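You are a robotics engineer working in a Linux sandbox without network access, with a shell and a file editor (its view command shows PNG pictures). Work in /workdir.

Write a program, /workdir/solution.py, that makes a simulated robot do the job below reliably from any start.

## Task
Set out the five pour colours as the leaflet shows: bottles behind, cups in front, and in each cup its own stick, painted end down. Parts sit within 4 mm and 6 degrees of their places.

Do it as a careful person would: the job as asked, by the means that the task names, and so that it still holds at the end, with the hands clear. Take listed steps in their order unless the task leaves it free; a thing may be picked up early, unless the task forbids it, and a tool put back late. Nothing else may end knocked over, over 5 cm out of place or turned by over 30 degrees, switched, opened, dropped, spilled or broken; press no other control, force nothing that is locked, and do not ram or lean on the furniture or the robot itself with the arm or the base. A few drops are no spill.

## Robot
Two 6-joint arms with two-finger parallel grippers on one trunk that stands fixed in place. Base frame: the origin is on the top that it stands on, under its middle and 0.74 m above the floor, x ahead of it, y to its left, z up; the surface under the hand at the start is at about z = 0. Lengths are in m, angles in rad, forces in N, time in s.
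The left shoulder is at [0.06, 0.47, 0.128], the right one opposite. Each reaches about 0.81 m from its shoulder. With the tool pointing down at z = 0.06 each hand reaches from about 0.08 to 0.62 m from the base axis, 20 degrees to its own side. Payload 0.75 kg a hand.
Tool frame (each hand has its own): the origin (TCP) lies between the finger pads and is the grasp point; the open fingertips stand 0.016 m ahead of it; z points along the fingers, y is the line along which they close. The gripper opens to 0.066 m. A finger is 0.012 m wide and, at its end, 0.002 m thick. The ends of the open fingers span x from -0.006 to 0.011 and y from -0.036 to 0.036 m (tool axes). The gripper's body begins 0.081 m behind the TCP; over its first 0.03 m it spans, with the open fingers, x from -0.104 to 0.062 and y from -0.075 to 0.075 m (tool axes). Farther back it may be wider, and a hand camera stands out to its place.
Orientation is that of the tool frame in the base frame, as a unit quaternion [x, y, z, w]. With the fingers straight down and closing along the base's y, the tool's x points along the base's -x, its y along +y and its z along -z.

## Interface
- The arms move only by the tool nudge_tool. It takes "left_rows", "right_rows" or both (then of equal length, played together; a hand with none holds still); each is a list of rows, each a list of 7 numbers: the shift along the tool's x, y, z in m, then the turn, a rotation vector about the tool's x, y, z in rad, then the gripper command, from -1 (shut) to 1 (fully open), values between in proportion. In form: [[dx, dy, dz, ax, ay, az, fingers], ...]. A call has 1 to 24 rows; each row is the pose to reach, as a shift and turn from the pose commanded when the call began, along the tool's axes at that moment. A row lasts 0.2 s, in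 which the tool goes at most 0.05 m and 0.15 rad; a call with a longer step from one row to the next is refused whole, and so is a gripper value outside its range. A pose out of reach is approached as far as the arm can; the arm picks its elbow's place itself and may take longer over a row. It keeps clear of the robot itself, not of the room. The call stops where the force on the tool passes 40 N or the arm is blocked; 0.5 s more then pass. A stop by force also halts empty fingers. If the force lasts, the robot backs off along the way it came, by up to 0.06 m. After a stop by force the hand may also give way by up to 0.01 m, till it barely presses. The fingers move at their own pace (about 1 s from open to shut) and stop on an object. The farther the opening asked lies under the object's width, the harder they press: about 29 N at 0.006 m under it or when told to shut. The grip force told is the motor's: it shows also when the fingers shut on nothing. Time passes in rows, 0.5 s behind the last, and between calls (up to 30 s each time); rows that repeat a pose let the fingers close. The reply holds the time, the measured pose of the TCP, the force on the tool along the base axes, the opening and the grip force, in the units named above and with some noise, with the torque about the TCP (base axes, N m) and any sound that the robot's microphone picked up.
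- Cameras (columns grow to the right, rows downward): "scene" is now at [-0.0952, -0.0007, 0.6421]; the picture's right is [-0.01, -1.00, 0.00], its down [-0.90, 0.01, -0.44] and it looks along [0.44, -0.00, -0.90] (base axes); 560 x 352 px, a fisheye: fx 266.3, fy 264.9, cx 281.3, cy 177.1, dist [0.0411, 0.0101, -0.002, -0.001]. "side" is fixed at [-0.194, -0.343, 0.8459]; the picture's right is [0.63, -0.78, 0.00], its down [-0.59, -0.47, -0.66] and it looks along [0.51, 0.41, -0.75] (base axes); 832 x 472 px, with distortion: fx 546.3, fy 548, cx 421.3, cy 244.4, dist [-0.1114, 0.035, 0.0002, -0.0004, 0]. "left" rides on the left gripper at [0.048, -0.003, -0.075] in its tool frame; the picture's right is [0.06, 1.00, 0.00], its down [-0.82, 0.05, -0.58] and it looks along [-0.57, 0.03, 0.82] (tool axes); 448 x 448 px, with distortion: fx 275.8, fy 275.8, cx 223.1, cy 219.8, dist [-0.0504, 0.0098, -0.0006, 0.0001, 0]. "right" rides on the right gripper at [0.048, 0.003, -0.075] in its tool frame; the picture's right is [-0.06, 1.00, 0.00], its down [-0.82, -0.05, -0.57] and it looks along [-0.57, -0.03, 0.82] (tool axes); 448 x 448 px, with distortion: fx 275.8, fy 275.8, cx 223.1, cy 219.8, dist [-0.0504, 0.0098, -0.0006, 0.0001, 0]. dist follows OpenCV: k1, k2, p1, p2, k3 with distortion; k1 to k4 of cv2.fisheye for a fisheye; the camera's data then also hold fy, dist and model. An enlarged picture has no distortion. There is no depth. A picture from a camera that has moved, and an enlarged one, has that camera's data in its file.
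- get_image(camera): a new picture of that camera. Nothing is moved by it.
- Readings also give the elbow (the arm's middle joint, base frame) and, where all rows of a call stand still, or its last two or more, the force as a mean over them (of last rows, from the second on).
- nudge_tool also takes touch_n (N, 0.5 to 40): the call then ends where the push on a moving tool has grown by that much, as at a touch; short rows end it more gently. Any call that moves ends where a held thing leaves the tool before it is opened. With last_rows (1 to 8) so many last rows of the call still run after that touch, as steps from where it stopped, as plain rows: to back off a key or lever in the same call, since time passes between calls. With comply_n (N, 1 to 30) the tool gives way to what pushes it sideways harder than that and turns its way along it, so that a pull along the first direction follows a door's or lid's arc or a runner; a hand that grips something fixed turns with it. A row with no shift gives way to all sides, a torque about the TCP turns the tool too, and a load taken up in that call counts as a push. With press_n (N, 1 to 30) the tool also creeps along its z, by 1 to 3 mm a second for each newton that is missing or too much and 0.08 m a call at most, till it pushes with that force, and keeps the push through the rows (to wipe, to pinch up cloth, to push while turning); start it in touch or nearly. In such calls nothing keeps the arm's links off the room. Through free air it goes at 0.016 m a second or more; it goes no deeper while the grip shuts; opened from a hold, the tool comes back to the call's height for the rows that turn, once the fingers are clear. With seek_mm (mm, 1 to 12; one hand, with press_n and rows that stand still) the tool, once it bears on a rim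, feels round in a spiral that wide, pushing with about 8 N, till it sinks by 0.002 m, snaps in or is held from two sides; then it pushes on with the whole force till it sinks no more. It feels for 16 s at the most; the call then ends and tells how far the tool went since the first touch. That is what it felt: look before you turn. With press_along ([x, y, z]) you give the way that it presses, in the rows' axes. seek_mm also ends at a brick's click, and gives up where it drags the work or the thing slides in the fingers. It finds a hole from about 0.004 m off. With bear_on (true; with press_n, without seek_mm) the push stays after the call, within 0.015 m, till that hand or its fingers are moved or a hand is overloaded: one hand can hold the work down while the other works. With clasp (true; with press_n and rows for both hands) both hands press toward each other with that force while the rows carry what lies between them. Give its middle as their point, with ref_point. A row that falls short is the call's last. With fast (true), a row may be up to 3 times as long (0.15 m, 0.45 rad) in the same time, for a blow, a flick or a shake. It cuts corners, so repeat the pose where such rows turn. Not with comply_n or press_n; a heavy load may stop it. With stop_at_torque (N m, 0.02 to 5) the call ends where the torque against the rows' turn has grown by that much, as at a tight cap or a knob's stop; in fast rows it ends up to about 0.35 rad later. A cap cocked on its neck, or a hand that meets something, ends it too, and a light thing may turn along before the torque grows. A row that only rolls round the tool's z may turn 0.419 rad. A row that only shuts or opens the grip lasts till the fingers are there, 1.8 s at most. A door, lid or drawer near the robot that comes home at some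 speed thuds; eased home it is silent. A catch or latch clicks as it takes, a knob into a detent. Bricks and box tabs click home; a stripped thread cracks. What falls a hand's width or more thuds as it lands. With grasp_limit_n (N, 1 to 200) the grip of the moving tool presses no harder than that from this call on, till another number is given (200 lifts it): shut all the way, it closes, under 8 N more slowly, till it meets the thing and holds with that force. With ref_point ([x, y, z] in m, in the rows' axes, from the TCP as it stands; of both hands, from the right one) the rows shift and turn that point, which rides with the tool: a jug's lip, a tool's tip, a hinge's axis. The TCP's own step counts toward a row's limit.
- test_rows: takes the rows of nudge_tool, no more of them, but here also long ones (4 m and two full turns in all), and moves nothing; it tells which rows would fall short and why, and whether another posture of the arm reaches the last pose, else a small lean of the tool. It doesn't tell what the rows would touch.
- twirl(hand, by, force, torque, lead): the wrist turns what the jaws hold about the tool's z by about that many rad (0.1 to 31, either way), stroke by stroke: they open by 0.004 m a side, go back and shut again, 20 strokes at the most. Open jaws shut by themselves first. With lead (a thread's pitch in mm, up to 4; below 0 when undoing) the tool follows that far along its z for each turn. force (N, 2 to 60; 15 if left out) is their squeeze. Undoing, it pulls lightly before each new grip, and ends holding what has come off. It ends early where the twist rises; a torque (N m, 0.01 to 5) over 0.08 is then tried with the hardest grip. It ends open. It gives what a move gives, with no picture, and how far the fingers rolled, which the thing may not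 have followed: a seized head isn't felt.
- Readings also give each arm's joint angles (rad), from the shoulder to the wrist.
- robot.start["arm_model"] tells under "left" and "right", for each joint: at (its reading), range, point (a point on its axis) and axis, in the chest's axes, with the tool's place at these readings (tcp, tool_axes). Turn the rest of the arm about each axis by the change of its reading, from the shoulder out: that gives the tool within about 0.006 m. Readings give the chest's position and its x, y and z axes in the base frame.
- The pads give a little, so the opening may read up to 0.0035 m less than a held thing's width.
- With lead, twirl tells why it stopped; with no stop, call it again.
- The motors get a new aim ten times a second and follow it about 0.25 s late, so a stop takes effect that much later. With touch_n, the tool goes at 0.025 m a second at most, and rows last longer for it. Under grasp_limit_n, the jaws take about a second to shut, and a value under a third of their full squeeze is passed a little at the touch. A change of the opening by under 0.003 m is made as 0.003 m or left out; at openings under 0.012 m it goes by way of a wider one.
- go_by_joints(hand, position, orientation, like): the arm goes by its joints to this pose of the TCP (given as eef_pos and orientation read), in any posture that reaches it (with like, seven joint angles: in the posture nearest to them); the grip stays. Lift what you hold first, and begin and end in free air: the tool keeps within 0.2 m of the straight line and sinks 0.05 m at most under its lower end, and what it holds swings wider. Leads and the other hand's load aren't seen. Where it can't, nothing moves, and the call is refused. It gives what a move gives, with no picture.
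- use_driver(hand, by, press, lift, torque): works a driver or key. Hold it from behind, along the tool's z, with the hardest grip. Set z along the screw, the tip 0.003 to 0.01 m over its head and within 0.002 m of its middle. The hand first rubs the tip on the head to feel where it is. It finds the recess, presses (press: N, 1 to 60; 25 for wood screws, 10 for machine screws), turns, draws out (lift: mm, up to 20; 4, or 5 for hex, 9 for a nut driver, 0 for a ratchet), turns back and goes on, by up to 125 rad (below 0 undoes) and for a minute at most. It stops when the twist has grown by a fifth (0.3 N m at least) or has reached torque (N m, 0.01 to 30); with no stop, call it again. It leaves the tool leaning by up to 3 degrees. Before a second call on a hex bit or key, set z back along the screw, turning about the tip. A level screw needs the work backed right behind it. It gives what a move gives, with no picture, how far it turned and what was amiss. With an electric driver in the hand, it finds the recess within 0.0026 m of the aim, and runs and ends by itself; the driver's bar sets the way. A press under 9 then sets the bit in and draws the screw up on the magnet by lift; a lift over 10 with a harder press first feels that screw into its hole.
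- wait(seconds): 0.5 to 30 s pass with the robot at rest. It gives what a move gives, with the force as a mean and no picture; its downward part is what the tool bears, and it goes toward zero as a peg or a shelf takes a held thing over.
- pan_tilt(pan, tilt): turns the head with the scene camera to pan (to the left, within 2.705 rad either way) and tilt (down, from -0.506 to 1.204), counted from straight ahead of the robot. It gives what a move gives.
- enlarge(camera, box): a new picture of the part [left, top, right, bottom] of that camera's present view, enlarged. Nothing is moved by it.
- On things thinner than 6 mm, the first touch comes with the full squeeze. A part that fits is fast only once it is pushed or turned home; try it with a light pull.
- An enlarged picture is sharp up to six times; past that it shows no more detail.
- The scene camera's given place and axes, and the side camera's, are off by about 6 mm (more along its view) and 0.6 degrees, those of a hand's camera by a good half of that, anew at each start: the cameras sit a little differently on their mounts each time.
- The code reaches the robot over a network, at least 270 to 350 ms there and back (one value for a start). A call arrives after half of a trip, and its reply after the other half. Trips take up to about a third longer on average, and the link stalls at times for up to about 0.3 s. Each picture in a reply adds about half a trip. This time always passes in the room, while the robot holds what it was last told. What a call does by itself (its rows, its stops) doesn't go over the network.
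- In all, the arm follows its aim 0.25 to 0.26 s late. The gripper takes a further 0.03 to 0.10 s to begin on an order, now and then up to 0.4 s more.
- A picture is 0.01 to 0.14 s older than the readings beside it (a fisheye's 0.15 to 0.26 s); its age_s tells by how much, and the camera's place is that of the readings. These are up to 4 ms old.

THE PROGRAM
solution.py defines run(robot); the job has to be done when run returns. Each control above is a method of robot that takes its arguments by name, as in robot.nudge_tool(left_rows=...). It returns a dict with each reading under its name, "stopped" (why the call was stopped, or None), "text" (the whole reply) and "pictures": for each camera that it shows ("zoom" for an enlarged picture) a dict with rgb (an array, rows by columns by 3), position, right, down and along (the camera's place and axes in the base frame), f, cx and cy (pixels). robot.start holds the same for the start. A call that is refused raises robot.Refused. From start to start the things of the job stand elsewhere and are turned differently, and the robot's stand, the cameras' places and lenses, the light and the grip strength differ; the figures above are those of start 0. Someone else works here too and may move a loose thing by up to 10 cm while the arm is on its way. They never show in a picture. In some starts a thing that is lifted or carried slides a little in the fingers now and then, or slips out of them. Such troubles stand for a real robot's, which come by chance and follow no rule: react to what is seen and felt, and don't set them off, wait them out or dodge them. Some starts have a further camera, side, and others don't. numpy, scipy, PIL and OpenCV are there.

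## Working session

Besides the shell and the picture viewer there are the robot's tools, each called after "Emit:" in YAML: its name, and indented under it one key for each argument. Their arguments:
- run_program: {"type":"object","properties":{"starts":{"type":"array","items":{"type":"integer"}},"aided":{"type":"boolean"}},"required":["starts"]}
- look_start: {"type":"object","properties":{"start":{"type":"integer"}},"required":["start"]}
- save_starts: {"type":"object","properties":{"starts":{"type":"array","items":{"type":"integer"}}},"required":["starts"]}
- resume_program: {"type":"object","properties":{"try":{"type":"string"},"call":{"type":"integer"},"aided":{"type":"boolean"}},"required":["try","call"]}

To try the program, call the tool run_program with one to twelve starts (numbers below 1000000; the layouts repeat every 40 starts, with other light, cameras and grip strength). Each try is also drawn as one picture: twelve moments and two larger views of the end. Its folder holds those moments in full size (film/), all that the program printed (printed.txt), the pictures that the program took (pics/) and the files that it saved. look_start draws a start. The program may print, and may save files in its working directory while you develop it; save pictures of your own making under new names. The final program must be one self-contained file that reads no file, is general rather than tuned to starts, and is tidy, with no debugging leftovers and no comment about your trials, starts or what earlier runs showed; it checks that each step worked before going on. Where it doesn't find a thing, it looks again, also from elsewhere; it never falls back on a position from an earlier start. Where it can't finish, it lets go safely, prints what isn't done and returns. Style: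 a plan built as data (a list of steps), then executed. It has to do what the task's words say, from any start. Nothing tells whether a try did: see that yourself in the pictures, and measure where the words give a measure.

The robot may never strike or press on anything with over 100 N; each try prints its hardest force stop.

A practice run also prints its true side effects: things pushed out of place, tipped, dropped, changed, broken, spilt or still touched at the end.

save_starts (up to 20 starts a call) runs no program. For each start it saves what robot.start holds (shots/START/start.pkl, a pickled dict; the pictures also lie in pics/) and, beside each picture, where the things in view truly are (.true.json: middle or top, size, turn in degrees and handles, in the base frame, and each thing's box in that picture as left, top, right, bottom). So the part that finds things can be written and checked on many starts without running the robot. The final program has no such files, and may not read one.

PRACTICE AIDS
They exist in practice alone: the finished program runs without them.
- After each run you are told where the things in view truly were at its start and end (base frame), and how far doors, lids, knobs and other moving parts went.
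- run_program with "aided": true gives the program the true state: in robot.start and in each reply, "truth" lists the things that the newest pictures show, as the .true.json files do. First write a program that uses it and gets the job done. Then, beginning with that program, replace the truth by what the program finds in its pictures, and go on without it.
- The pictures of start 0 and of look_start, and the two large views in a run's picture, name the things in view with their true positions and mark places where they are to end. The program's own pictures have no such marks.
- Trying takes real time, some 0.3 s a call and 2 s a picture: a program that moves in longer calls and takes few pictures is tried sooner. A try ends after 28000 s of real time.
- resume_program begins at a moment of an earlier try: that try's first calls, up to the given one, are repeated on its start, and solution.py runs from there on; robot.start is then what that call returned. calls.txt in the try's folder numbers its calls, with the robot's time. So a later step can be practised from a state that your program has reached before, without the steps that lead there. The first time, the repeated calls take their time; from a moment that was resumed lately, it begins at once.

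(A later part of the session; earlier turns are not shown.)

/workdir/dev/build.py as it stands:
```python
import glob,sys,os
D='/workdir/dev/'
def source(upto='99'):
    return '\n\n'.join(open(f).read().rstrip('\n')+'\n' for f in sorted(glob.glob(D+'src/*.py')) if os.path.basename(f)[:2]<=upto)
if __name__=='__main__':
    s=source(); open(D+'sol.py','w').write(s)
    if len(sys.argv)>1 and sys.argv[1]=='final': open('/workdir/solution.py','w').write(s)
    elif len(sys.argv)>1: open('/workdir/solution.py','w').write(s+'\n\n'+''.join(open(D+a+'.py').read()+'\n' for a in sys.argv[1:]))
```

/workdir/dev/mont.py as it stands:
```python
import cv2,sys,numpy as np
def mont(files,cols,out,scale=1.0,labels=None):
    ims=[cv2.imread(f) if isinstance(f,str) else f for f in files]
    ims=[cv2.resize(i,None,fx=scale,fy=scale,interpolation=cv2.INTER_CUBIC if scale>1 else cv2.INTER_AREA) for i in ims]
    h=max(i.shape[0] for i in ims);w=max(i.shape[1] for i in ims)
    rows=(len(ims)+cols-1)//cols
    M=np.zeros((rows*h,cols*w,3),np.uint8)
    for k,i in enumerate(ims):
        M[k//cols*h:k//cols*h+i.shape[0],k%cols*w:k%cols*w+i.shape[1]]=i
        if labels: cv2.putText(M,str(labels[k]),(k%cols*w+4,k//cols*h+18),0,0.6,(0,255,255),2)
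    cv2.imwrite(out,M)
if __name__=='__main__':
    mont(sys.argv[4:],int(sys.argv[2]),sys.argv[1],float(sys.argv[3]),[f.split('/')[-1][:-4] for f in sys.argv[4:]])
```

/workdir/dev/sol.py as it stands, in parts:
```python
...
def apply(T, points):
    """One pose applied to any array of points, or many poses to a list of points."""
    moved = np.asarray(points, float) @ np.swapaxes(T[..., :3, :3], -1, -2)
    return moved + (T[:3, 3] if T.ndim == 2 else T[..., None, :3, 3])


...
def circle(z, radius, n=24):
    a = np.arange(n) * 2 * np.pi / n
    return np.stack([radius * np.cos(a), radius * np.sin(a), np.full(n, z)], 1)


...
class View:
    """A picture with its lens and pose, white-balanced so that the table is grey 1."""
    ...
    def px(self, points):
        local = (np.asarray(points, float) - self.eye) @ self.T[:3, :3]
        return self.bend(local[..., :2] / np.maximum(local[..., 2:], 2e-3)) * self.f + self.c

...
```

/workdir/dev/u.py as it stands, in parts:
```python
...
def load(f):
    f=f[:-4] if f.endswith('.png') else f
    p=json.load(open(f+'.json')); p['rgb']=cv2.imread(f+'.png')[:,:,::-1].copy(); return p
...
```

```bash
cd /workdir/dev; ls /workdir/runs/020_start24 /workdir/runs/020_start24/states; grep -n "^70[0-9]\|^69[0-9]" /workdir/runs/020_start24/calls.txt | cut -c1-150; echo /workdir/runs/020_start24/states/704_stick_berry.pkl > /workdir/dev/resume.txt; python3 build.py dbg exp4
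```

```text
/workdir/runs/020_start24:
calls.txt
film
film.png
fits
log.txt
pics
printed.txt
rec.pkl
solution.py
states

/workdir/runs/020_start24/states:
058_bottle_violet.pkl
143_bottle_berry.pkl
164_bottle_teal.pkl
185_bottle_gold.pkl
204_bottle_copper.pkl
230_cup_gold.pkl
251_cup_berry.pkl
273_cup_violet.pkl
294_cup_teal.pkl
313_cup_copper.pkl
335_bottle_violet.pkl
400_bottle_berry.pkl
400_bottle_copper.pkl
400_bottle_gold.pkl
400_bottle_teal.pkl
400_cup_berry.pkl
400_cup_copper.pkl
400_cup_gold.pkl
400_cup_teal.pkl
400_cup_violet.pkl
400_stick_teal.pkl
441_stick_violet.pkl
482_stick_copper.pkl
546_stick_gold.pkl
571_stick_berry.pkl
631_bottle_violet.pkl
704_bottle_berry.pkl
704_bottle_copper.pkl
704_bottle_gold.pkl
704_bottle_teal.pkl
704_cup_berry.pkl
704_cup_copper.pkl
704_cup_gold.pkl
704_cup_teal.pkl
704_cup_violet.pkl
704_stick_berry.pkl
704_stick_copper.pkl
704_stick_gold.pkl
704_stick_teal.pkl
704_stick_violet.pkl
775_bottle_violet.pkl
848_bottle_berry.pkl
848_bottle_copper.pkl
848_bottle_gold.pkl
848_bottle_teal.pkl
848_cup_berry.pkl
848_cup_copper.pkl
848_cup_gold.pkl
848_cup_teal.pkl
848_cup_violet.pkl
848_stick_berry.pkl
848_stick_copper.pkl
848_stick_gold.pkl
848_stick_teal.pkl
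848_stick_violet.pkl
690:690 1344.0 s wait
691:691 1345.1 s go_by_joints
692:692 1348.0 s nudge_tool
693:693 1348.3 s get_image
694:694 1353.0 s nudge_tool
695:695 1353.3 s get_image
696:696 1354.0 s get_image
697:697 1357.6 s nudge_tool
698:698 1359.0 s wait
699:699 1360.3 s wait
700:700 1361.7 s wait
701:701 1363.1 s wait
702:702 1364.4 s wait
703:703 1365.5 s go_by_joints
704:704 1368.4 s nudge_tool
705:705 1371.9 s nudge_tool
706:706 1375.5 s nudge_tool
707:707 1379.0 s nudge_tool
708:708 1379.3 s get_image
709:709 1379.9 s enlarge
```

Emit:
resume_program:
  try: "020_start24"
  call: 704
  aided: true

```text
start 24: the program ran to its end; ended at 1586 s after 126 calls; force stops 11, the hardest at 60 N; side effects: none; picture: runs/021_start24/film.png
truly, at the start (base frame, m): sealed copper bottle middle [0.163, -0.207, 0.052], turned 110.0 degrees; copper class cup middle [0.395, 0.351, 0.035], turned -65.0 degrees; copper tipped stick middle [0.455, -0.182, 0.063], turned -90.0 degrees; sealed teal bottle middle [0.587, -0.163, 0.052], turned 142.0 degrees; teal class cup middle [0.485, 0.346, 0.035], turned -1.0 degrees; teal tipped stick middle [0.455, -0.062, 0.063], turned -90.0 degrees; sealed violet bottle middle [0.245, -0.294, 0.052], turned -113.0 degrees; violet class cup middle [0.501, 0.214, 0.035], turned 76.0 degrees; violet tipped stick middle [0.455, -0.222, 0.063], turned -90.0 degrees; sealed berry bottle middle [0.325, -0.195, 0.052], turned -90.0 degrees; berry class cup middle [0.185, 0.328, 0.035], turned 124.0 degrees; berry tipped stick middle [0.455, -0.098, 0.063], turned -90.0 degrees; sealed gold bottle middle [0.447, -0.295, 0.052], turned -76.0 degrees; gold class cup middle [0.282, 0.382, 0.035], turned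 -155.0 degrees; gold tipped stick middle [0.455, -0.142, 0.063], turned -90.0 degrees; kitchen roll middle [0.72, 0.6, 0.115], turned -70.0 degrees
truly, at the end (base frame, m): sealed copper bottle middle [0.332, 0.211, 0.064], turned 109.0 degrees; copper class cup middle [0.261, 0.21, 0.047], turned -96.0 degrees; copper tipped stick middle [0.259, 0.225, 0.068], turned -177.0 degrees; sealed teal bottle middle [0.333, 0.13, 0.064], turned -177.0 degrees; teal class cup middle [0.261, 0.129, 0.047], turned -31.0 degrees; teal tipped stick middle [0.26, 0.144, 0.068], turned 2.0 degrees; sealed violet bottle middle [0.173, -0.287, 0.016], turned -51.0 degrees; violet class cup middle [0.261, 0.048, 0.047], turned 42.0 degrees; violet tipped stick middle [0.261, 0.062, 0.067], turned 1.0 degrees; sealed berry bottle middle [0.333, -0.03, 0.064], turned -79.0 degrees; berry class cup middle [0.262, -0.031, 0.047], turned 124.0 degrees; berry tipped stick middle [0.209, -0.163, 0.001], turned 35.0 degrees; sealed gold bottle middle [0.333, -0.109, 0.064], turned -65.0 degrees; gold class cup middle [0.261, -0.111, 0.047], turned 177.0 degrees; gold tipped stick middle [0.261, -0.099, 0.065], turned -178.0 degrees
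```

```bash
cd /workdir/runs/021_start24; cut -c1-420 log.txt
```

```text
709/1383s    travel right [ 250.7 -518.1  280. ] miss [-0.7  1.1  0.  -1.3  6.  -2.7]
716/1388s   LOCATE lost []
716/1388s TRY 90 press 5.084143655214902 err [-25.2  43.4  -0. ] tilt 90.0/90
719/1399s    travel right [158.3 -75.6  77.8] miss [ 0.4 -2.2 -0.8 -1.5  1.5  1.3]
720/1399s    fit stick_berry 31 0.48 moved [ 0.  -0.1  3.2  2.5 -1.9  8.5] err [-25.6  43.1   3.2] tilt 89.9/90
721/1402s       glide r [-1.4 -0.9 -1.2  0.  -2.9  6.7] F [0.5 1.1 3. ] w 33.2
721/1402s       settle r [-1.4 -0.9 -1.2  0.  -2.9  6.7] F [0.5 1.1 3. ] w 33.2
721/1402s tip 15.40567530031094
722/1404s pressed 11.162939791095974 [ 0.2  0.1 10.6] ['stops so far: 11, the hardest at 60 N']
723/1408s shut 11.342105738103763 [1.5 0.6 5.5] 0.0125 ['stops so far: 11, the hardest at 60 N']
724/1409s lifted 48.77449259503071 0.0125
726/1412s       glide r [-0.1 -1.3  0.1 -0.2 -0.9  0.1] F [ 0.1  0.4 -4.6] w 12.5
727/1412s    fit stick_berry 2 0.06 moved [ 0.6  0.3  0.4 -0.2 -2.1  1.1] err [-21.3  41.9   2.2] tilt 91.3/89
727/1412s    fit stick_berry 6 0.30 moved [-0.2 -0.8 -0.  -0.8 -1.2  3.3] err [-35.3  62.2  15.8] tilt 72.0/89
727/1412s    hold None [ 0.  0.  0.  0. -0.  0.]
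728/1412s truth {'name': 'berry tipped stick', 'centre': [0.191, -0.129, 0.05], 'size': [0.014, 0.002, 0.114], 'yaw': 31.0, 'tilt': 89, 'foot_top_z': [0.048, 0.053], 'call': 728}
729/1416s       glide r [ 0.7 -1.9 -0.9 -2.2  1.  -2.2] F [0.4 0.5 3. ] w 12.5
730/1417s    fingers right 29.7 0.1 [ 0.9 -0.2  3. ]
731/1420s       glide r [-0.9 -0.7  0.1 -1.2  3.1  5.4] F [ 1.  -0.5 -5.4] w 29.7
734/1431s    travel right [ 249.6 -517.8  279.5] miss [ 0.4  0.8  0.5  3.  -2.8  5.4]
741/1436s   LOCATE lost []
741/1436s TRY 90 touch 5.083439602247032 err [-26.1  42.9  -0. ] tilt 90.0/90
744/1446s    travel right [154.1 -78.   79.4] miss [ 1.8  0.6 -2.4  0.7  0.9 -0.6]
745/1446s    fit stick_berry 31 0.48 moved [ 0.1  0.3  2.9 -6.2  3.1 21.3] err [-26.   41.5   2.7] tilt 90.2/90
746/1450s       glide r [ 0.4 -1.3 -1.4  1.9  0.4  1.3] F [1.  1.3 3.7] w 33.7
746/1450s       settle r [ 0.4 -1.3 -1.4  1.9  0.4  1.3] F [1.  1.3 3.7] w 33.7
746/1450s tip 15.040549147741018
747/1452s REPLY nudge_tool STOPPED stopped in row 4 (right hand): the force on the tool changed by as much as was asked; the commanded pose now lies on the row's line, as far along as the tool got ["right joints allow a turn about the tool's z of: [3.665, -2.269]", 'stops so far: 11, the hardest at 60 N', "stopped in row 4 (right hand): the force on the tool changed by as much as was asked; the commanded pose now lie
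747/1452s TROUBLE the right arm stopped: stopped in row 4 (right hand): the force on the tool changed by as much as was asked; the commanded pose now lies on the row's line, as far along as the tool got
747/1452s touched 11.49233540640141 [1.9 4.5 2.8] ['stops so far: 11, the hardest at 60 N', "stopped in row 4 (right hand): the force on the tool changed by as much as was asked; the commanded pose now lies on the row's line, as far along as the tool got"]
748/1453s REPLY nudge_tool STOPPED stopped in row 1 (right hand): the held thing left the tool; the commanded pose is now the measured one ["right joints allow a turn about the tool's z of: [3.665, -2.269]", 'stops so far: 11, the hardest at 60 N', 'stopped in row 1 (right hand): the held thing left the tool; the commanded pose is now the measured one']
748/1453s TROUBLE the right arm stopped: stopped in row 1 (right hand): the held thing left the tool; the commanded pose is now the measured one
754/1461s    fingers right 25.1 0.0 [-1.2 -1.1  0.5]
756/1465s       glide r [ 0.6  0.1  0.8  2.9 -1.9  1.5] F [-0.2  0.7 -4.5] w 25.1
756/1465s   RECOVERED ['None', 'None']
759/1476s    travel right [ 252.1 -517.2  279.6] miss [-2.1  0.2  0.4 -1.  -4.7  1.3]
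766/1481s   LOCATE lost []
766/1481s TRY 75 press 4.472145123756834 err [-27.1  40.7  -0. ] tilt 90.0/90
769/1492s    travel right [ 156.1 -103.9   74.4] miss [ 0.6  0.3 -0.8 -0.5  0.6 -1.1]
770/1492s    fit stick_berry 34 0.51 moved [  0.8  -2.    1.9  17.8   7.7 -14.4] err [-26.6  40.2   3. ] tilt 88.9/90
771/1495s       glide r [-0.1  0.1 -1.3 -6.8  2.5  1.4] F [0.5 1.  3.3] w 34.1
771/1495s       settle r [-0.1  0.1 -1.3 -6.8  2.5  1.4] F [0.5 1.  3.3] w 34.1
771/1495s tip 12.86206626525914
772/1497s pressed 11.364270930536838 [-0.1 -0.1  6.1] ['stops so far: 11, the hardest at 60 N']
773/1501s shut 12.300713249428375 [-1.  -1.5  5.4] 0.0 ['stops so far: 11, the hardest at 60 N']
774/1502s lifted 49.48071738166365 0.0
776/1505s       glide r [ 0.6 -1.   1.1  0.7  1.3  2.9] F [ 0.9  0.5 -5.2] w 0.0
777/1505s    fit stick_berry 1 0.07 moved [-0.5 -0.4 -0.1 -1.6  0.   0.8] err [-25.   41.9  50.9] tilt 89.9/90
777/1505s    fit stick_berry 8 0.67 moved [ 0.3  0.4 -1.   8.9  6.4  6.1] err [-19.7  34.2  64.4] tilt 86.2/90
777/1505s    hold None [ 0.  0.  0.  0. -0.  0.]
778/1505s truth {'name': 'berry tipped stick', 'centre': [0.203, -0.167, 0.001], 'size': [0.014, 0.002, 0.114], 'yaw': 35.0, 'tilt': 90, 'foot_top_z': [0.0, 0.002], 'call': 778}
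779/1508s       glide r [ 0.3 -1.7 -1.3 -6.5  1.4 -5.2] F [0.4 2.3 3.4] w 0.0
780/1510s    fingers right 29.9 0.0 [-0.4  2.9  2.4]
781/1513s       glide r [ 1.2 -0.7 -0.9  0.3 -1.2 -5.5] F [ 0.2 -0.1 -4.6] w 29.9
784/1524s    travel right [ 251.7 -517.2  279. ] miss [-1.7  0.2  1.  -1.2  1.8 -6.5]
791/1529s   LOCATE lost []
791/1529s TRY 65 press 5.33557484788054 err [ 3.3 -1.9 -0. ] tilt 90.0/90
793/1537s    travel right [ 221.3 -200.2   69.4] miss [ 0.6 -0.6 -0.8  2.8  2.   3.4]
794/1537s    fit stick_berry 67 0.94 moved [ 0.6  0.  -0.6  8.5 14.  -9.6] err [ 2.4  0.8 -1.5] tilt 90.9/90
795/1540s       glide r [-3.3  1.4 -5.8 -6.   2.4  2.6] F [ -1.2 -11.1  21.8] w 32.3
801/1548s       settle r [ -4.3   0.   -5.7 -14.    8.8   5. ] F [ -0.7 -17.7  34.4] w 33.7
801/1548s tip 10.252269273193379
802/1550s pressed 11.002140517348078 [0.5 0.  2.4] ['stops so far: 11, the hardest at 60 N']
803/1553s shut 10.831435672284558 [ 0.4 -0.5  1.6] 0.013 ['stops so far: 11, the hardest at 60 N']
804/1554s lifted 53.1633899820554 0.013
806/1557s       glide r [-1.9 -0.8  0.6 -0.7  4.6  2.1] F [ 0.7  1.  -4.6] w 13.0
807/1557s    fit stick_berry 51 0.98 moved [ 0.3 -0.6 -0.5  1.3 -0.6 -1.5] err [ 1.3 -0.3 -1.4] tilt 90.5/90
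807/1557s    fit stick_berry 51 0.96 moved [  1.8  -1.7  -5.  -35.3 -21.8   2.1] err [-0.3  0.7  2. ] tilt 91.0/90
807/1557s    hold True [ 1.2  2.   0.  -1.7  0.8  0.8]
808/1557s truth {'name': 'berry tipped stick', 'centre': [0.201, -0.17, 0.053], 'size': [0.014, 0.002, 0.114], 'yaw': 36.0, 'tilt': 90, 'foot_top_z': [0.052, 0.055], 'call': 808}
809/1562s       glide r [ -2.3  -3.   -3.7 -17.7   6.5   3.1] F [-0.1 -0.4 12.8] w 13.2
810/1565s    fingers right 26.4 0.0 [-2.  -5.6 16.9]
811/1568s       glide r [-0.5  0.3 -0.5 -2.1  5.7 -2.2] F [-0.4  0.6 -5.1] w 30.1
813/1575s    travel right [ 249.7 -516.1  280.5] miss [ 0.3 -0.9 -0.5 -0.7 -5.1  3. ]
820/1580s   LOCATE lost []
820/1580s TRY 55 press inf err [ 3.1 -2.3 -0. ] tilt 90.0/90
827/1586s   LOCATE lost []
827/1586s TRY 65 touch inf err [ 3.1 -2.3 -0. ] tilt 90.0/90
```

```bash
cd /workdir/runs/021_start24; grep -n "hold \|PICK" ../020_start24/log.txt | cut -c1-160 | head -60; ls fits pics | head -80
```

```text
58:59/145s  PICK right the violet bottle tilt 10 cost 0.5 [ 241.  -296.2    0. ] err [ 1.8 -1.1 -0. ] tilt 0.0/0
69:67/162s    hold True [ -0.    2.9  -1.4   3.1 -11.4  -0. ]
78:86/192s  PICK right the violet bottle tilt -60 cost 6.4 [ 210.5 -260.7   16. ] err [-0.1  0.  -0. ] tilt 90.0/90
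86:103/224s  PICK right the violet bottle tilt -60 cost 7.5 [ 213.9 -258.9   15.5] err [ 3.8  1.2 -0.8] tilt 90.4/90
96:118/248s  PICK right the violet bottle tilt -60 cost 7.7 [ 213.7 -259.7   15.8] err [ 3.7  0.4 -0.5] tilt 90.2/90
106:132/271s  PICK right the violet bottle tilt -60 cost 8.4 [ 214.1 -259.8   15.5] err [ 1.   3.2 -0.8] tilt 90.3/90
114:144/291s  PICK right the berry bottle tilt -0 cost 0.4 [ 319.6 -195.9    0. ] err [ 1.  -0.4  0. ] tilt 0.0/0
125:154/311s    hold True [ -0.9   3.   -2.   -5.9 -12.    0.4]
132:157/318s    hold True [ 1.   0.3  0.1 -2.6 13.7  0.4]
140:159/320s    hold True [-0.1 -0.1 -0.   0.8 -1.9  0.4]
150:165/330s  PICK right the teal bottle tilt 30 cost 0.9 [ 580.6 -161.5    0. ] err [0.2 0.3 0. ] tilt 0.0/0
161:173/347s    hold True [-0.1  2.6 -0.1  7.4 -9.9 -2.8]
168:176/356s    hold True [ 0.7 -0.2 -0.1  3.  12.7 -0.2]
176:178/358s    hold True [ 0.1  0.4 -0.  -3.8  1.3  3.7]
186:186/370s  PICK right the gold bottle tilt -0 cost 0.4 [ 440.4 -295.9    0. ] err [-0.8 -1.2  0. ] tilt 0.0/0
197:194/388s    hold True [ -0.2   2.7  -2.1   1.3 -18.3   0.7]
204:197/395s    hold True [ 1.3  0.3  0.2 -4.6 19.   0.9]
212:199/398s    hold True [-0.1 -0.1 -0.   1.5 -2.2  0.9]
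223:208/419s  PICK left the copper bottle tilt 40 cost 1.3 [ 158.2 -208.6    0. ] err [ 1.6 -0.  -0. ] tilt 0.0/0
234:218/440s    hold True [-0.9  0.4  1.7 -2.4  4.9  2.1]
241:222/454s    hold True [-0.  -0.1 -0.1  0.3 -0.5 -0.2]
249:224/457s    hold True [-0.   0.2  0.1 -5.8  0.3  4.9]
259:231/467s  PICK left the gold cup tilt 20 cost 0.5 [274.3 381.6   0. ] err [ 2.5  0.4 -0. ] tilt 0.0/0
270:240/485s    hold True [ 0.1  0.1  1.  -3.6 -0.8  1.2]
277:244/501s    hold True [ 0.4 -0.1 -0.3  1.6  3.  -0.7]
285:246/503s    hold True [ 0.  -0.  -0.   0.8  0.3 -0.3]
295:252/512s  PICK left the berry cup tilt 10 cost 0.5 [176.1 328.5   0. ] err [ 0.9  1.9 -0. ] tilt 0.0/0
306:263/535s    hold True [-0.2 -0.1  1.1  0.4 -0.5 -0.1]
313:266/544s    hold True [ 0.5 -0.2 -0.1  1.   3.4 -0.2]
321:268/547s    hold True [ 0.1 -0.1 -0.1  2.1  0.7 -0.4]
331:274/556s  PICK left the violet cup tilt -0 cost 0.2 [493.1 214.6   0. ] err [1.2 0.  0. ] tilt 0.0/0
342:282/571s    hold True [ 0.4  0.5  0.8 -8.9  6.5  0. ]
349:285/578s    hold True [-0.3 -0.4 -1.2  8.  -3.3 -0. ]
357:287/581s    hold True [ 0.5 -0.  -2.7  0.   0.5  0. ]
365:289/584s    hold True [ 0.1  0.1 -0.3 -0.5 -0.2  0.1]
375:295/592s  PICK left the teal cup tilt 10 cost 0.4 [477.5 347.    0. ] err [2.5 0.4 0. ] tilt 0.0/0
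386:303/609s    hold True [-0.5  0.3  0.8 -4.  -2.6  0.7]
393:306/619s    hold True [ 0.5 -0.3 -0.5  2.8  5.  -0.6]
401:308/621s    hold True [ 0.  -0.  -0.1  0.4  0.1 -0.1]
411:314/631s  PICK left the copper cup tilt 10 cost 0.5 [386.6 352.    0. ] err [1.6 1.1 0. ] tilt 0.0/0
422:322/647s    hold True [ 0.4 -0.1 -1.2  3.2  1.7 -0.5]
429:325/654s    hold True [ 0.   0.2 -1.6 -3.8  1.8  0.7]
437:327/657s    hold True [ 0.1  0.1 -1.4 -1.1 -5.1  0.2]
451:349/687s  PICK right the violet bottle tilt -60 cost 9.1 [ 213.6 -264.2   16. ] err [ 0.  -0.5 -0. ] tilt 90.0/90
463:380/742s  PICK right the violet bottle tilt -60 cost 9.8 [ 213.6 -264.2   16. ] err [-0.  -0.5 -0. ] tilt 90.0/90
477:412/798s  PICK left the teal stick tilt -45 cost 3.1 [449.5 -59.8   4.8] err [ 0.5 -0.3 -1.2] tilt 2.6/3
485:421/819s    hold True [-0.5 -1.6  1.2 11.9 -7.   1.3]
490:427/835s    hold True [ 0.8  0.9 -1.1 -7.4 -4.5  2.6]
496:430/838s    hold True [  0.1   1.3  -1.1 -12.5 -15.1  -3.6]
511:443/863s  PICK right the violet stick tilt 62 cost 3.2 [ 448.7 -219.3    5.6] err [-0.5  0.1 -0.4] tilt 2.3/3
519:450/880s    hold True [  0.3   3.7   0.2   4.7 -18.4  19.1]
524:454/897s    hold True [  0.6   0.4   0.6 -11.6 -13.9 -10.1]
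534:464/926s    hold True [ 1.7  0.2 -2.4 -6.2 10.7 -6.3]
539:468/932s    hold True [-1.3 -1.1 -1.7 16.7 13.6  2.9]
545:471/935s    hold True [ 0.   0.  -0.2  4.9  1.   5.8]
560:484/961s  PICK right the copper stick tilt 62 cost 3.1 [ 447.2 -178.5    5.6] err [-1.1  0.5 -0.4] tilt 2.7/3
568:491/979s    hold False [ 0.  0.  0. -0.  0.  0.]
572:497/986s    hold False [ 0.  0.  0. -0.  0.  0.]
579:510/1004s  PICK right the copper stick tilt 62 cost 3.5 [ 445.8 -176.9    5.7] err [-2.   0.9 -0.5] tilt 4.8/5
587:517/1021s    hold True [ 2.1  4.3 -1.1 11.6 -5.  14.5]
fits:
720_stick_berry.jpg
727_stick_berry.jpg
745_stick_berry.jpg
770_stick_berry.jpg
777_stick_berry.jpg
794_stick_berry.jpg
807_stick_berry.jpg

pics:
766_left.json
766_left.png
767_right.json
767_right.png
768_scene.json
768_scene.png
774_scene.json
774_scene.png
775_zoom.json
775_zoom.png
776_zoom.json
776_zoom.png
777_zoom.json
777_zoom.png
779_scene.json
779_scene.png
783_right.json
783_right.png
790_zoom.json
790_zoom.png
791_right.json
791_right.png
799_scene.json
799_scene.png
800_zoom.json
800_zoom.png
801_zoom.json
801_zoom.png
802_zoom.json
802_zoom.png
804_scene.json
804_scene.png
808_right.json
808_right.png
824_scene.json
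824_scene.png
825_zoom.json
825_zoom.png
826_zoom.json
826_zoom.png
827_zoom.json
827_zoom.png
829_scene.json
829_scene.png
833_right.json
833_right.png
840_zoom.json
840_zoom.png
841_right.json
841_right.png
849_scene.json
849_scene.png
850_zoom.json
850_zoom.png
851_zoom.json
851_zoom.png
852_zoom.json
852_zoom.png
854_scene.json
854_scene.png
857_right.json
857_right.png
870_zoom.json
870_zoom.png
871_right.json
871_right.png
878_scene.json
878_scene.png
879_zoom.json
879_zoom.png
```

View /workdir/runs/021_start24/fits/807_stick_berry.jpg

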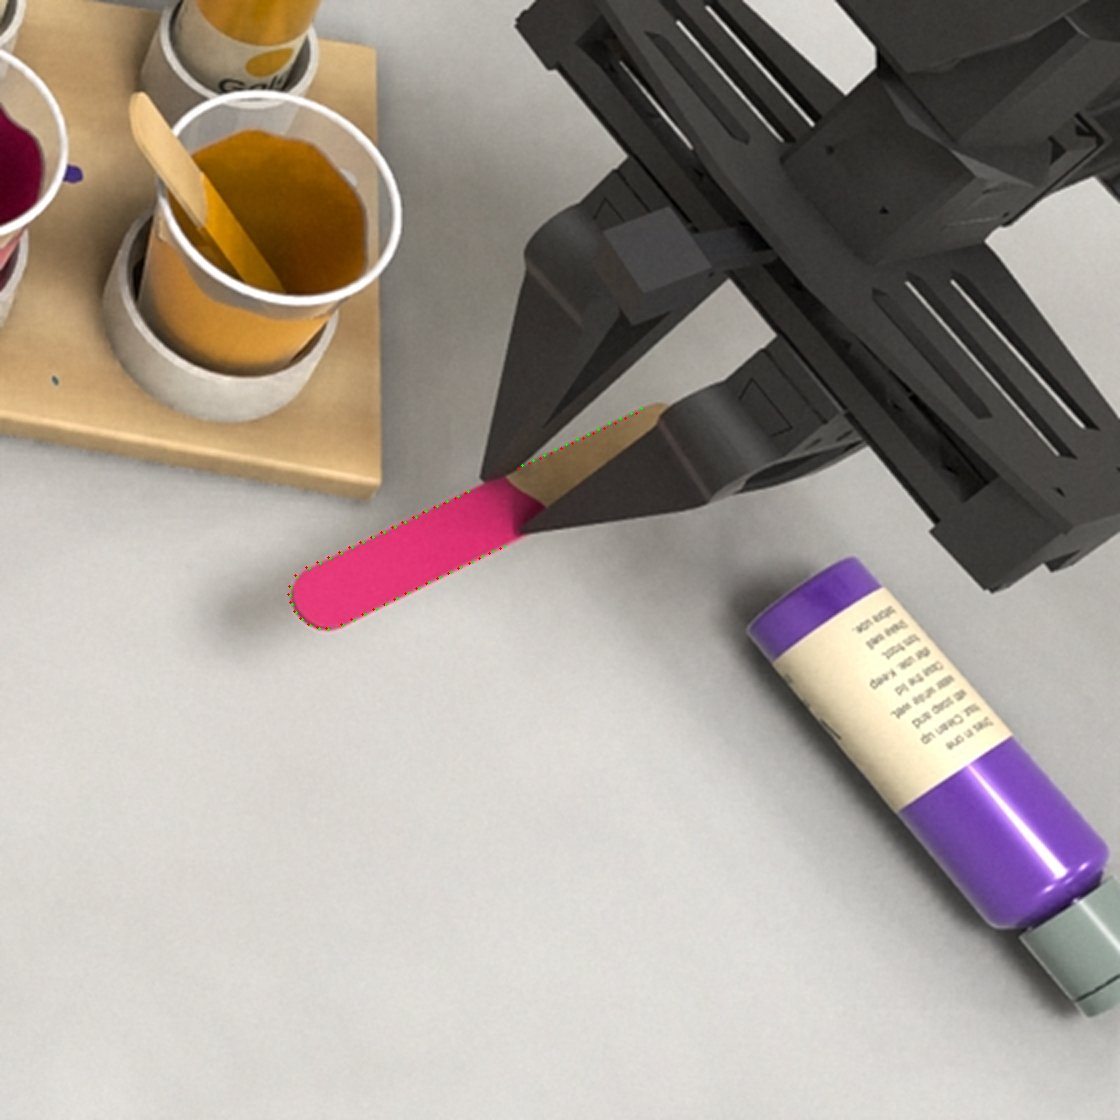

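View /workdir/runs/021_start24/pics/858_right.png

```text
The path /workdir/runs/021_start24/pics/858_right.png does not exist. Please provide a valid path.
```

```bash
cd /workdir/runs/021_start24; ls pics | grep right; tail -60 calls.txt | head -40; ls film
```

```text
767_right.json
767_right.png
783_right.json
783_right.png
791_right.json
791_right.png
808_right.json
808_right.png
833_right.json
833_right.png
841_right.json
841_right.png
857_right.json
857_right.png
871_right.json
871_right.png
771 1488.3 s nudge_tool
772 1491.8 s nudge_tool
773 1492.2 s get_image
774 1495.3 s nudge_tool
775 1497.3 s nudge_tool
776 1500.6 s nudge_tool
777 1501.9 s nudge_tool
778 1503.0 s go_by_joints
779 1504.6 s nudge_tool
780 1505.0 s enlarge
781 1505.6 s get_image
782 1508.4 s nudge_tool
783 1509.9 s nudge_tool
784 1512.7 s nudge_tool
785 1516.7 s nudge_tool
786 1520.3 s nudge_tool
787 1524.0 s nudge_tool
788 1525.3 s pan_tilt
789 1525.7 s get_image
790 1526.2 s enlarge
791 1526.7 s enlarge
792 1527.2 s enlarge
793 1528.9 s pan_tilt
794 1529.2 s get_image
795 1533.1 s nudge_tool
796 1536.8 s nudge_tool
797 1537.2 s get_image
798 1540.2 s nudge_tool
799 1541.3 s go_by_joints
800 1542.8 s nudge_tool
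801 1543.9 s go_by_joints
802 1545.3 s nudge_tool
803 1546.3 s go_by_joints
804 1547.9 s nudge_tool
805 1549.9 s nudge_tool
806 1553.2 s nudge_tool
807 1554.5 s nudge_tool
808 1555.5 s go_by_joints
809 1557.2 s nudge_tool
810 1557.5 s enlarge
00_0s.png
01_53s.png
02_149s.png
03_237s.png
04_376s.png
05_586s.png
06_902s.png
07_1112s.png
08_1371s.png
09_1436s.png
10_1580s.png
11_1586s.png
```

```bash
cd /workdir/dev; cat > fo.py <<'E'
import sys,pickle; from sol import *
R=pickle.load(open(sys.argv[1]+'/rec.pkl','rb'))
ims=[]
for r in R:
    c=r['picture'].get('call')
    if str(c) not in sys.argv[2:]: continue
    if r['kind']=='learn': continue
    v=View(r['picture'],r['T'],r['white']); im=cv2.resize(np.asarray(r['picture']['rgb'])[:,:,::-1],None,fx=2,fy=2,interpolation=cv2.INTER_CUBIC).copy()
    im=(255*(im/255.)**.6).astype(np.uint8)
    arms=r['arms'] if r['kind']=='zoom' else [dict(T=r['tool'],width=r['width'])]
    for a in arms:
        for s in (-1,1):
            for z,col in((0.017,(0,0,255)),(0.027,(0,255,0)),(0,(255,0,0))):
                for x in(-.002,.008):
                    u=v.px(apply(a['T'],[x,s*a['width']/2,z])); cv2.circle(im,(int(u[0]*2+1),int(u[1]*2+1)),2,col,-1)
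    ims.append(cv2.resize(im,(900,900)))
cv2.imwrite('m.png',np.concatenate(ims,1))
E
python3 fo.py ../runs/021_start24 807 808
```

```text
(no output)
```

View /workdir/dev/m.png

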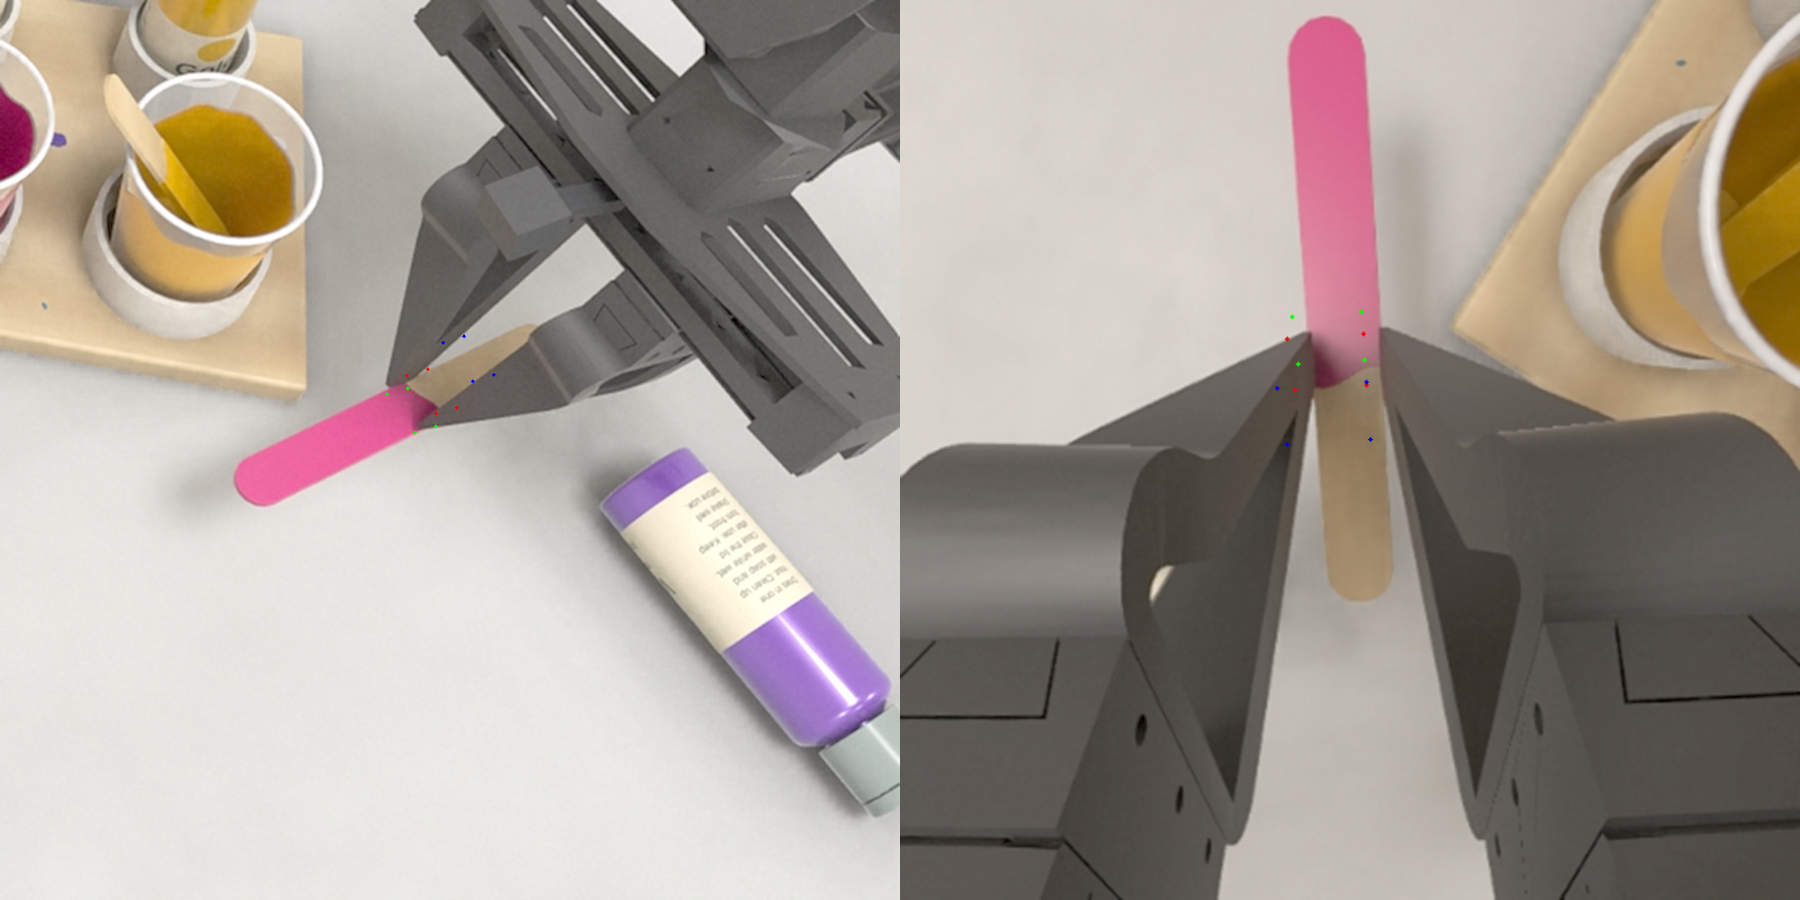

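```bash
cd /workdir/runs; grep -n "finger_outline" 020_*/log.txt 017_*/log.txt | cut -c1-160; ls 020_start24/fits | head -30
```

```text
020_start10/log.txt:23:16/14s    fit finger_outline 72 1.00 moved [-0.7  0.9  2.6  6.  11.5  2.5] 
020_start10/log.txt:40:40/88s    fit finger_outline 72 1.00 moved [  0.3   0.   -1.6 -10.    0.4   2.9] 
020_start13/log.txt:23:15/11s    fit finger_outline 69 0.96 moved [ 1.5  1.  -4.1 -5.5  0.6  1.5] 
020_start13/log.txt:40:35/73s    fit finger_outline 71 0.99 moved [-0.1  0.3  0.2 -0.2  0.3 -0.4] 
020_start19/log.txt:23:16/13s    fit finger_outline 72 1.00 moved [-0.3  0.1  1.2  3.1  3.4 -1.4] 
020_start19/log.txt:40:40/91s    fit finger_outline 50 0.69 moved [ 1.6 -0.7 -1.3 -9.  -2.8 18.6] 
020_start19/log.txt:42:43/99s    fit finger_outline 46 0.64 moved [ 2.1  1.6 -3.9  2.1 -0.9 -7.5] 
020_start19/log.txt:46:46/108s    fit finger_outline 44 0.61 moved [  1.    0.3  -0.9   6.9  -5.3 -17. ] 
020_start19/log.txt:50:50/118s    fit finger_outline 55 0.76 moved [ 2.6 -1.6 -4.4 -5.9 -2.7 13.1] 
020_start20/log.txt:23:16/13s    fit finger_outline 72 1.00 moved [ 0.3 -0.1 -1.7  0.9  3.9  2.6] 
020_start20/log.txt:40:37/77s    fit finger_outline 72 1.00 moved [-0.5  0.2  1.8  4.4  1.   1.9] 
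020_start22/log.txt:23:15/10s    fit finger_outline 70 0.97 moved [ 1.5 -1.3 -4.4  0.4  3.  -3.2] 
020_start22/log.txt:40:35/71s    fit finger_outline 72 1.00 moved [-0.6  0.3  1.1  8.8  2.2  8.7] 
020_start23/log.txt:23:15/11s    fit finger_outline 71 0.99 moved [ 0.4  0.  -1.8 -2.7  7.1  1.7] 
020_start23/log.txt:40:39/89s    fit finger_outline 68 0.94 moved [ 1.8 -1.2 -4.2  5.6  6.7  7.9] 
020_start24/log.txt:23:15/11s    fit finger_outline 71 0.99 moved [-0.2 -0.1  0.4  0.2  7.8  5.6] 
020_start24/log.txt:40:39/89s    fit finger_outline 56 0.78 moved [ 0.3 -0.2 -0.6  5.4  4.2 -9.4] 
020_start5/log.txt:23:16/13s    fit finger_outline 70 0.97 moved [-0.   0.3  0.6  2.9  3.4  6.1] 
020_start5/log.txt:40:40/87s    fit finger_outline 63 0.88 moved [ 0.2  0.2 -0.8 -1.1 -0.4  4.2] 
017_start10/log.txt:23:16/14s    fit finger_outline 71 0.99 moved [-0.7  0.9  2.7  6.4 11.6  2.9] 
017_start10/log.txt:40:40/88s    fit finger_outline 72 1.00 moved [  0.3   0.   -1.6 -10.2   0.5   2.9] 
017_start11/log.txt:23:15/10s    fit finger_outline 71 0.99 moved [ 1.2 -1.4 -4.8 11.   9.5 -4.4] 
017_start11/log.txt:40:39/88s    fit finger_outline 71 0.99 moved [-1.3 -1.4  4.2 -0.2  2.9 -7.2] 
017_start12/log.txt:23:16/12s    fit finger_outline 70 0.97 moved [ 1.2 -0.9 -3.5  5.  -0.   1.2] 
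017_start12/log.txt:40:40/89s    fit finger_outline 70 0.97 moved [ 2.9  3.1 -8.1 -0.6  3.8  2.8] 
017_start14/log.txt:23:15/11s    fit finger_outline 71 0.99 moved [-0.5  0.1  2.5  7.5  3.4  2.1] 
017_start14/log.txt:40:39/90s    fit finger_outline 72 1.00 moved [-0.3  0.1  1.3  5.8  8.1  0.4] 
017_start15/log.txt:23:16/13s    fit finger_outline 72 1.00 moved [ 0.3 -0.1 -1.  -1.6 -1.4  3.4] 
017_start15/log.txt:40:40/87s    fit finger_outline 72 1.00 moved [ 1.4 -0.9 -4.3  1.3 -5.2 -4.1] 
017_start16/log.txt:23:16/13s    fit finger_outline 70 0.97 moved [ 0.9  0.9 -3.6  2.8  0.3  2.9] 
017_start16/log.txt:43:44/100s    fit finger_outline 70 0.97 moved [ 1.5  1.1 -4.5 -9.2 -0.6  1.8] 
017_start17/log.txt:23:15/10s    fit finger_outline 72 1.00 moved [-1.5 -0.7  4.2  3.4 -0.9  2.8] 
017_start17/log.txt:40:39/86s    fit finger_outline 71 0.99 moved [ 0.2  0.1 -1.5  1.  -0.5  2.2] 
017_start18/log.txt:23:18/22s    fit finger_outline 70 0.97 moved [ 0.4 -0.1 -0.7  1.2  4.5 -4.8] 
017_start18/log.txt:40:42/96s    fit finger_outline 72 1.00 moved [ 1.  -0.7 -2.5 -0.6  0.3 -2.7] 
017_start19/log.txt:23:16/13s    fit finger_outline 72 1.00 moved [-0.3  0.1  1.3  3.   3.4 -1.3] 
017_start19/log.txt:40:40/91s    fit finger_outline 51 0.71 moved [ 1.6 -0.7 -1.3 -8.  -2.5 18.9] 
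017_start20/log.txt:23:16/13s    fit finger_outline 72 1.00 moved [ 0.3 -0.1 -1.7  0.9  4.   2.7] 
017_start20/log.txt:40:37/77s    fit finger_outline 72 1.00 moved [-0.5  0.2  1.8  4.4  1.2  2. ] 
017_start21/log.txt:23:16/13s    fit finger_outline 72 1.00 moved [ 0.1  0.1 -0.   0.9  1.6  1.3] 
017_start21/log.txt:40:41/88s    fit finger_outline 72 1.00 moved [  1.3   0.7  -3.5 -10.4  -1.   -2.6] 
017_start22/log.txt:23:15/11s    fit finger_outline 70 0.97 moved [ 1.5 -1.3 -4.4  0.4  2.8 -3.2] 
017_start22/log.txt:40:35/71s    fit finger_outline 72 1.00 moved [-0.6  0.3  1.1  8.4  2.1  8.5] 
007_tray_outline.jpg
008_tray_outline.jpg
010_card_outline.jpg
011_card_outline.jpg
015_finger_outline.jpg
018_tray_outline.jpg
022_tray_outline.jpg
027_tray_outline.jpg
031_tray_outline.jpg
035_tray_outline.jpg
039_finger_outline.jpg
042_tray_outline.jpg
045_tray_outline.jpg
049_tray_outline.jpg
052_tray_outline.jpg
055_tray_outline.jpg
063_bottle_violet.jpg
067_bottle_violet.jpg
091_bottle_violet.jpg
107_bottle_violet.jpg
121_bottle_violet.jpg
135_bottle_violet.jpg
150_bottle_berry.jpg
154_bottle_berry.jpg
157_bottle_berry.jpg
157_tray_outline.jpg
159_bottle_berry.jpg
159_tray_outline.jpg
164_bottle_berry.jpg
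169_bottle_teal.jpg
```

```bash
cd /workdir/dev; python3 mont.py m.png 3 0.7 ../runs/020_start24/fits/039_finger_outline.jpg ../runs/020_start19/fits/040_finger_outline.jpg ../runs/020_start5/fits/040_finger_outline.jpg ../runs/020_start24/fits/015_finger_outline.jpg ../runs/020_start19/fits/050_finger_outline.jpg ../runs/020_start22/fits/035_finger_outline.jpg
```

```text
(no output)
```

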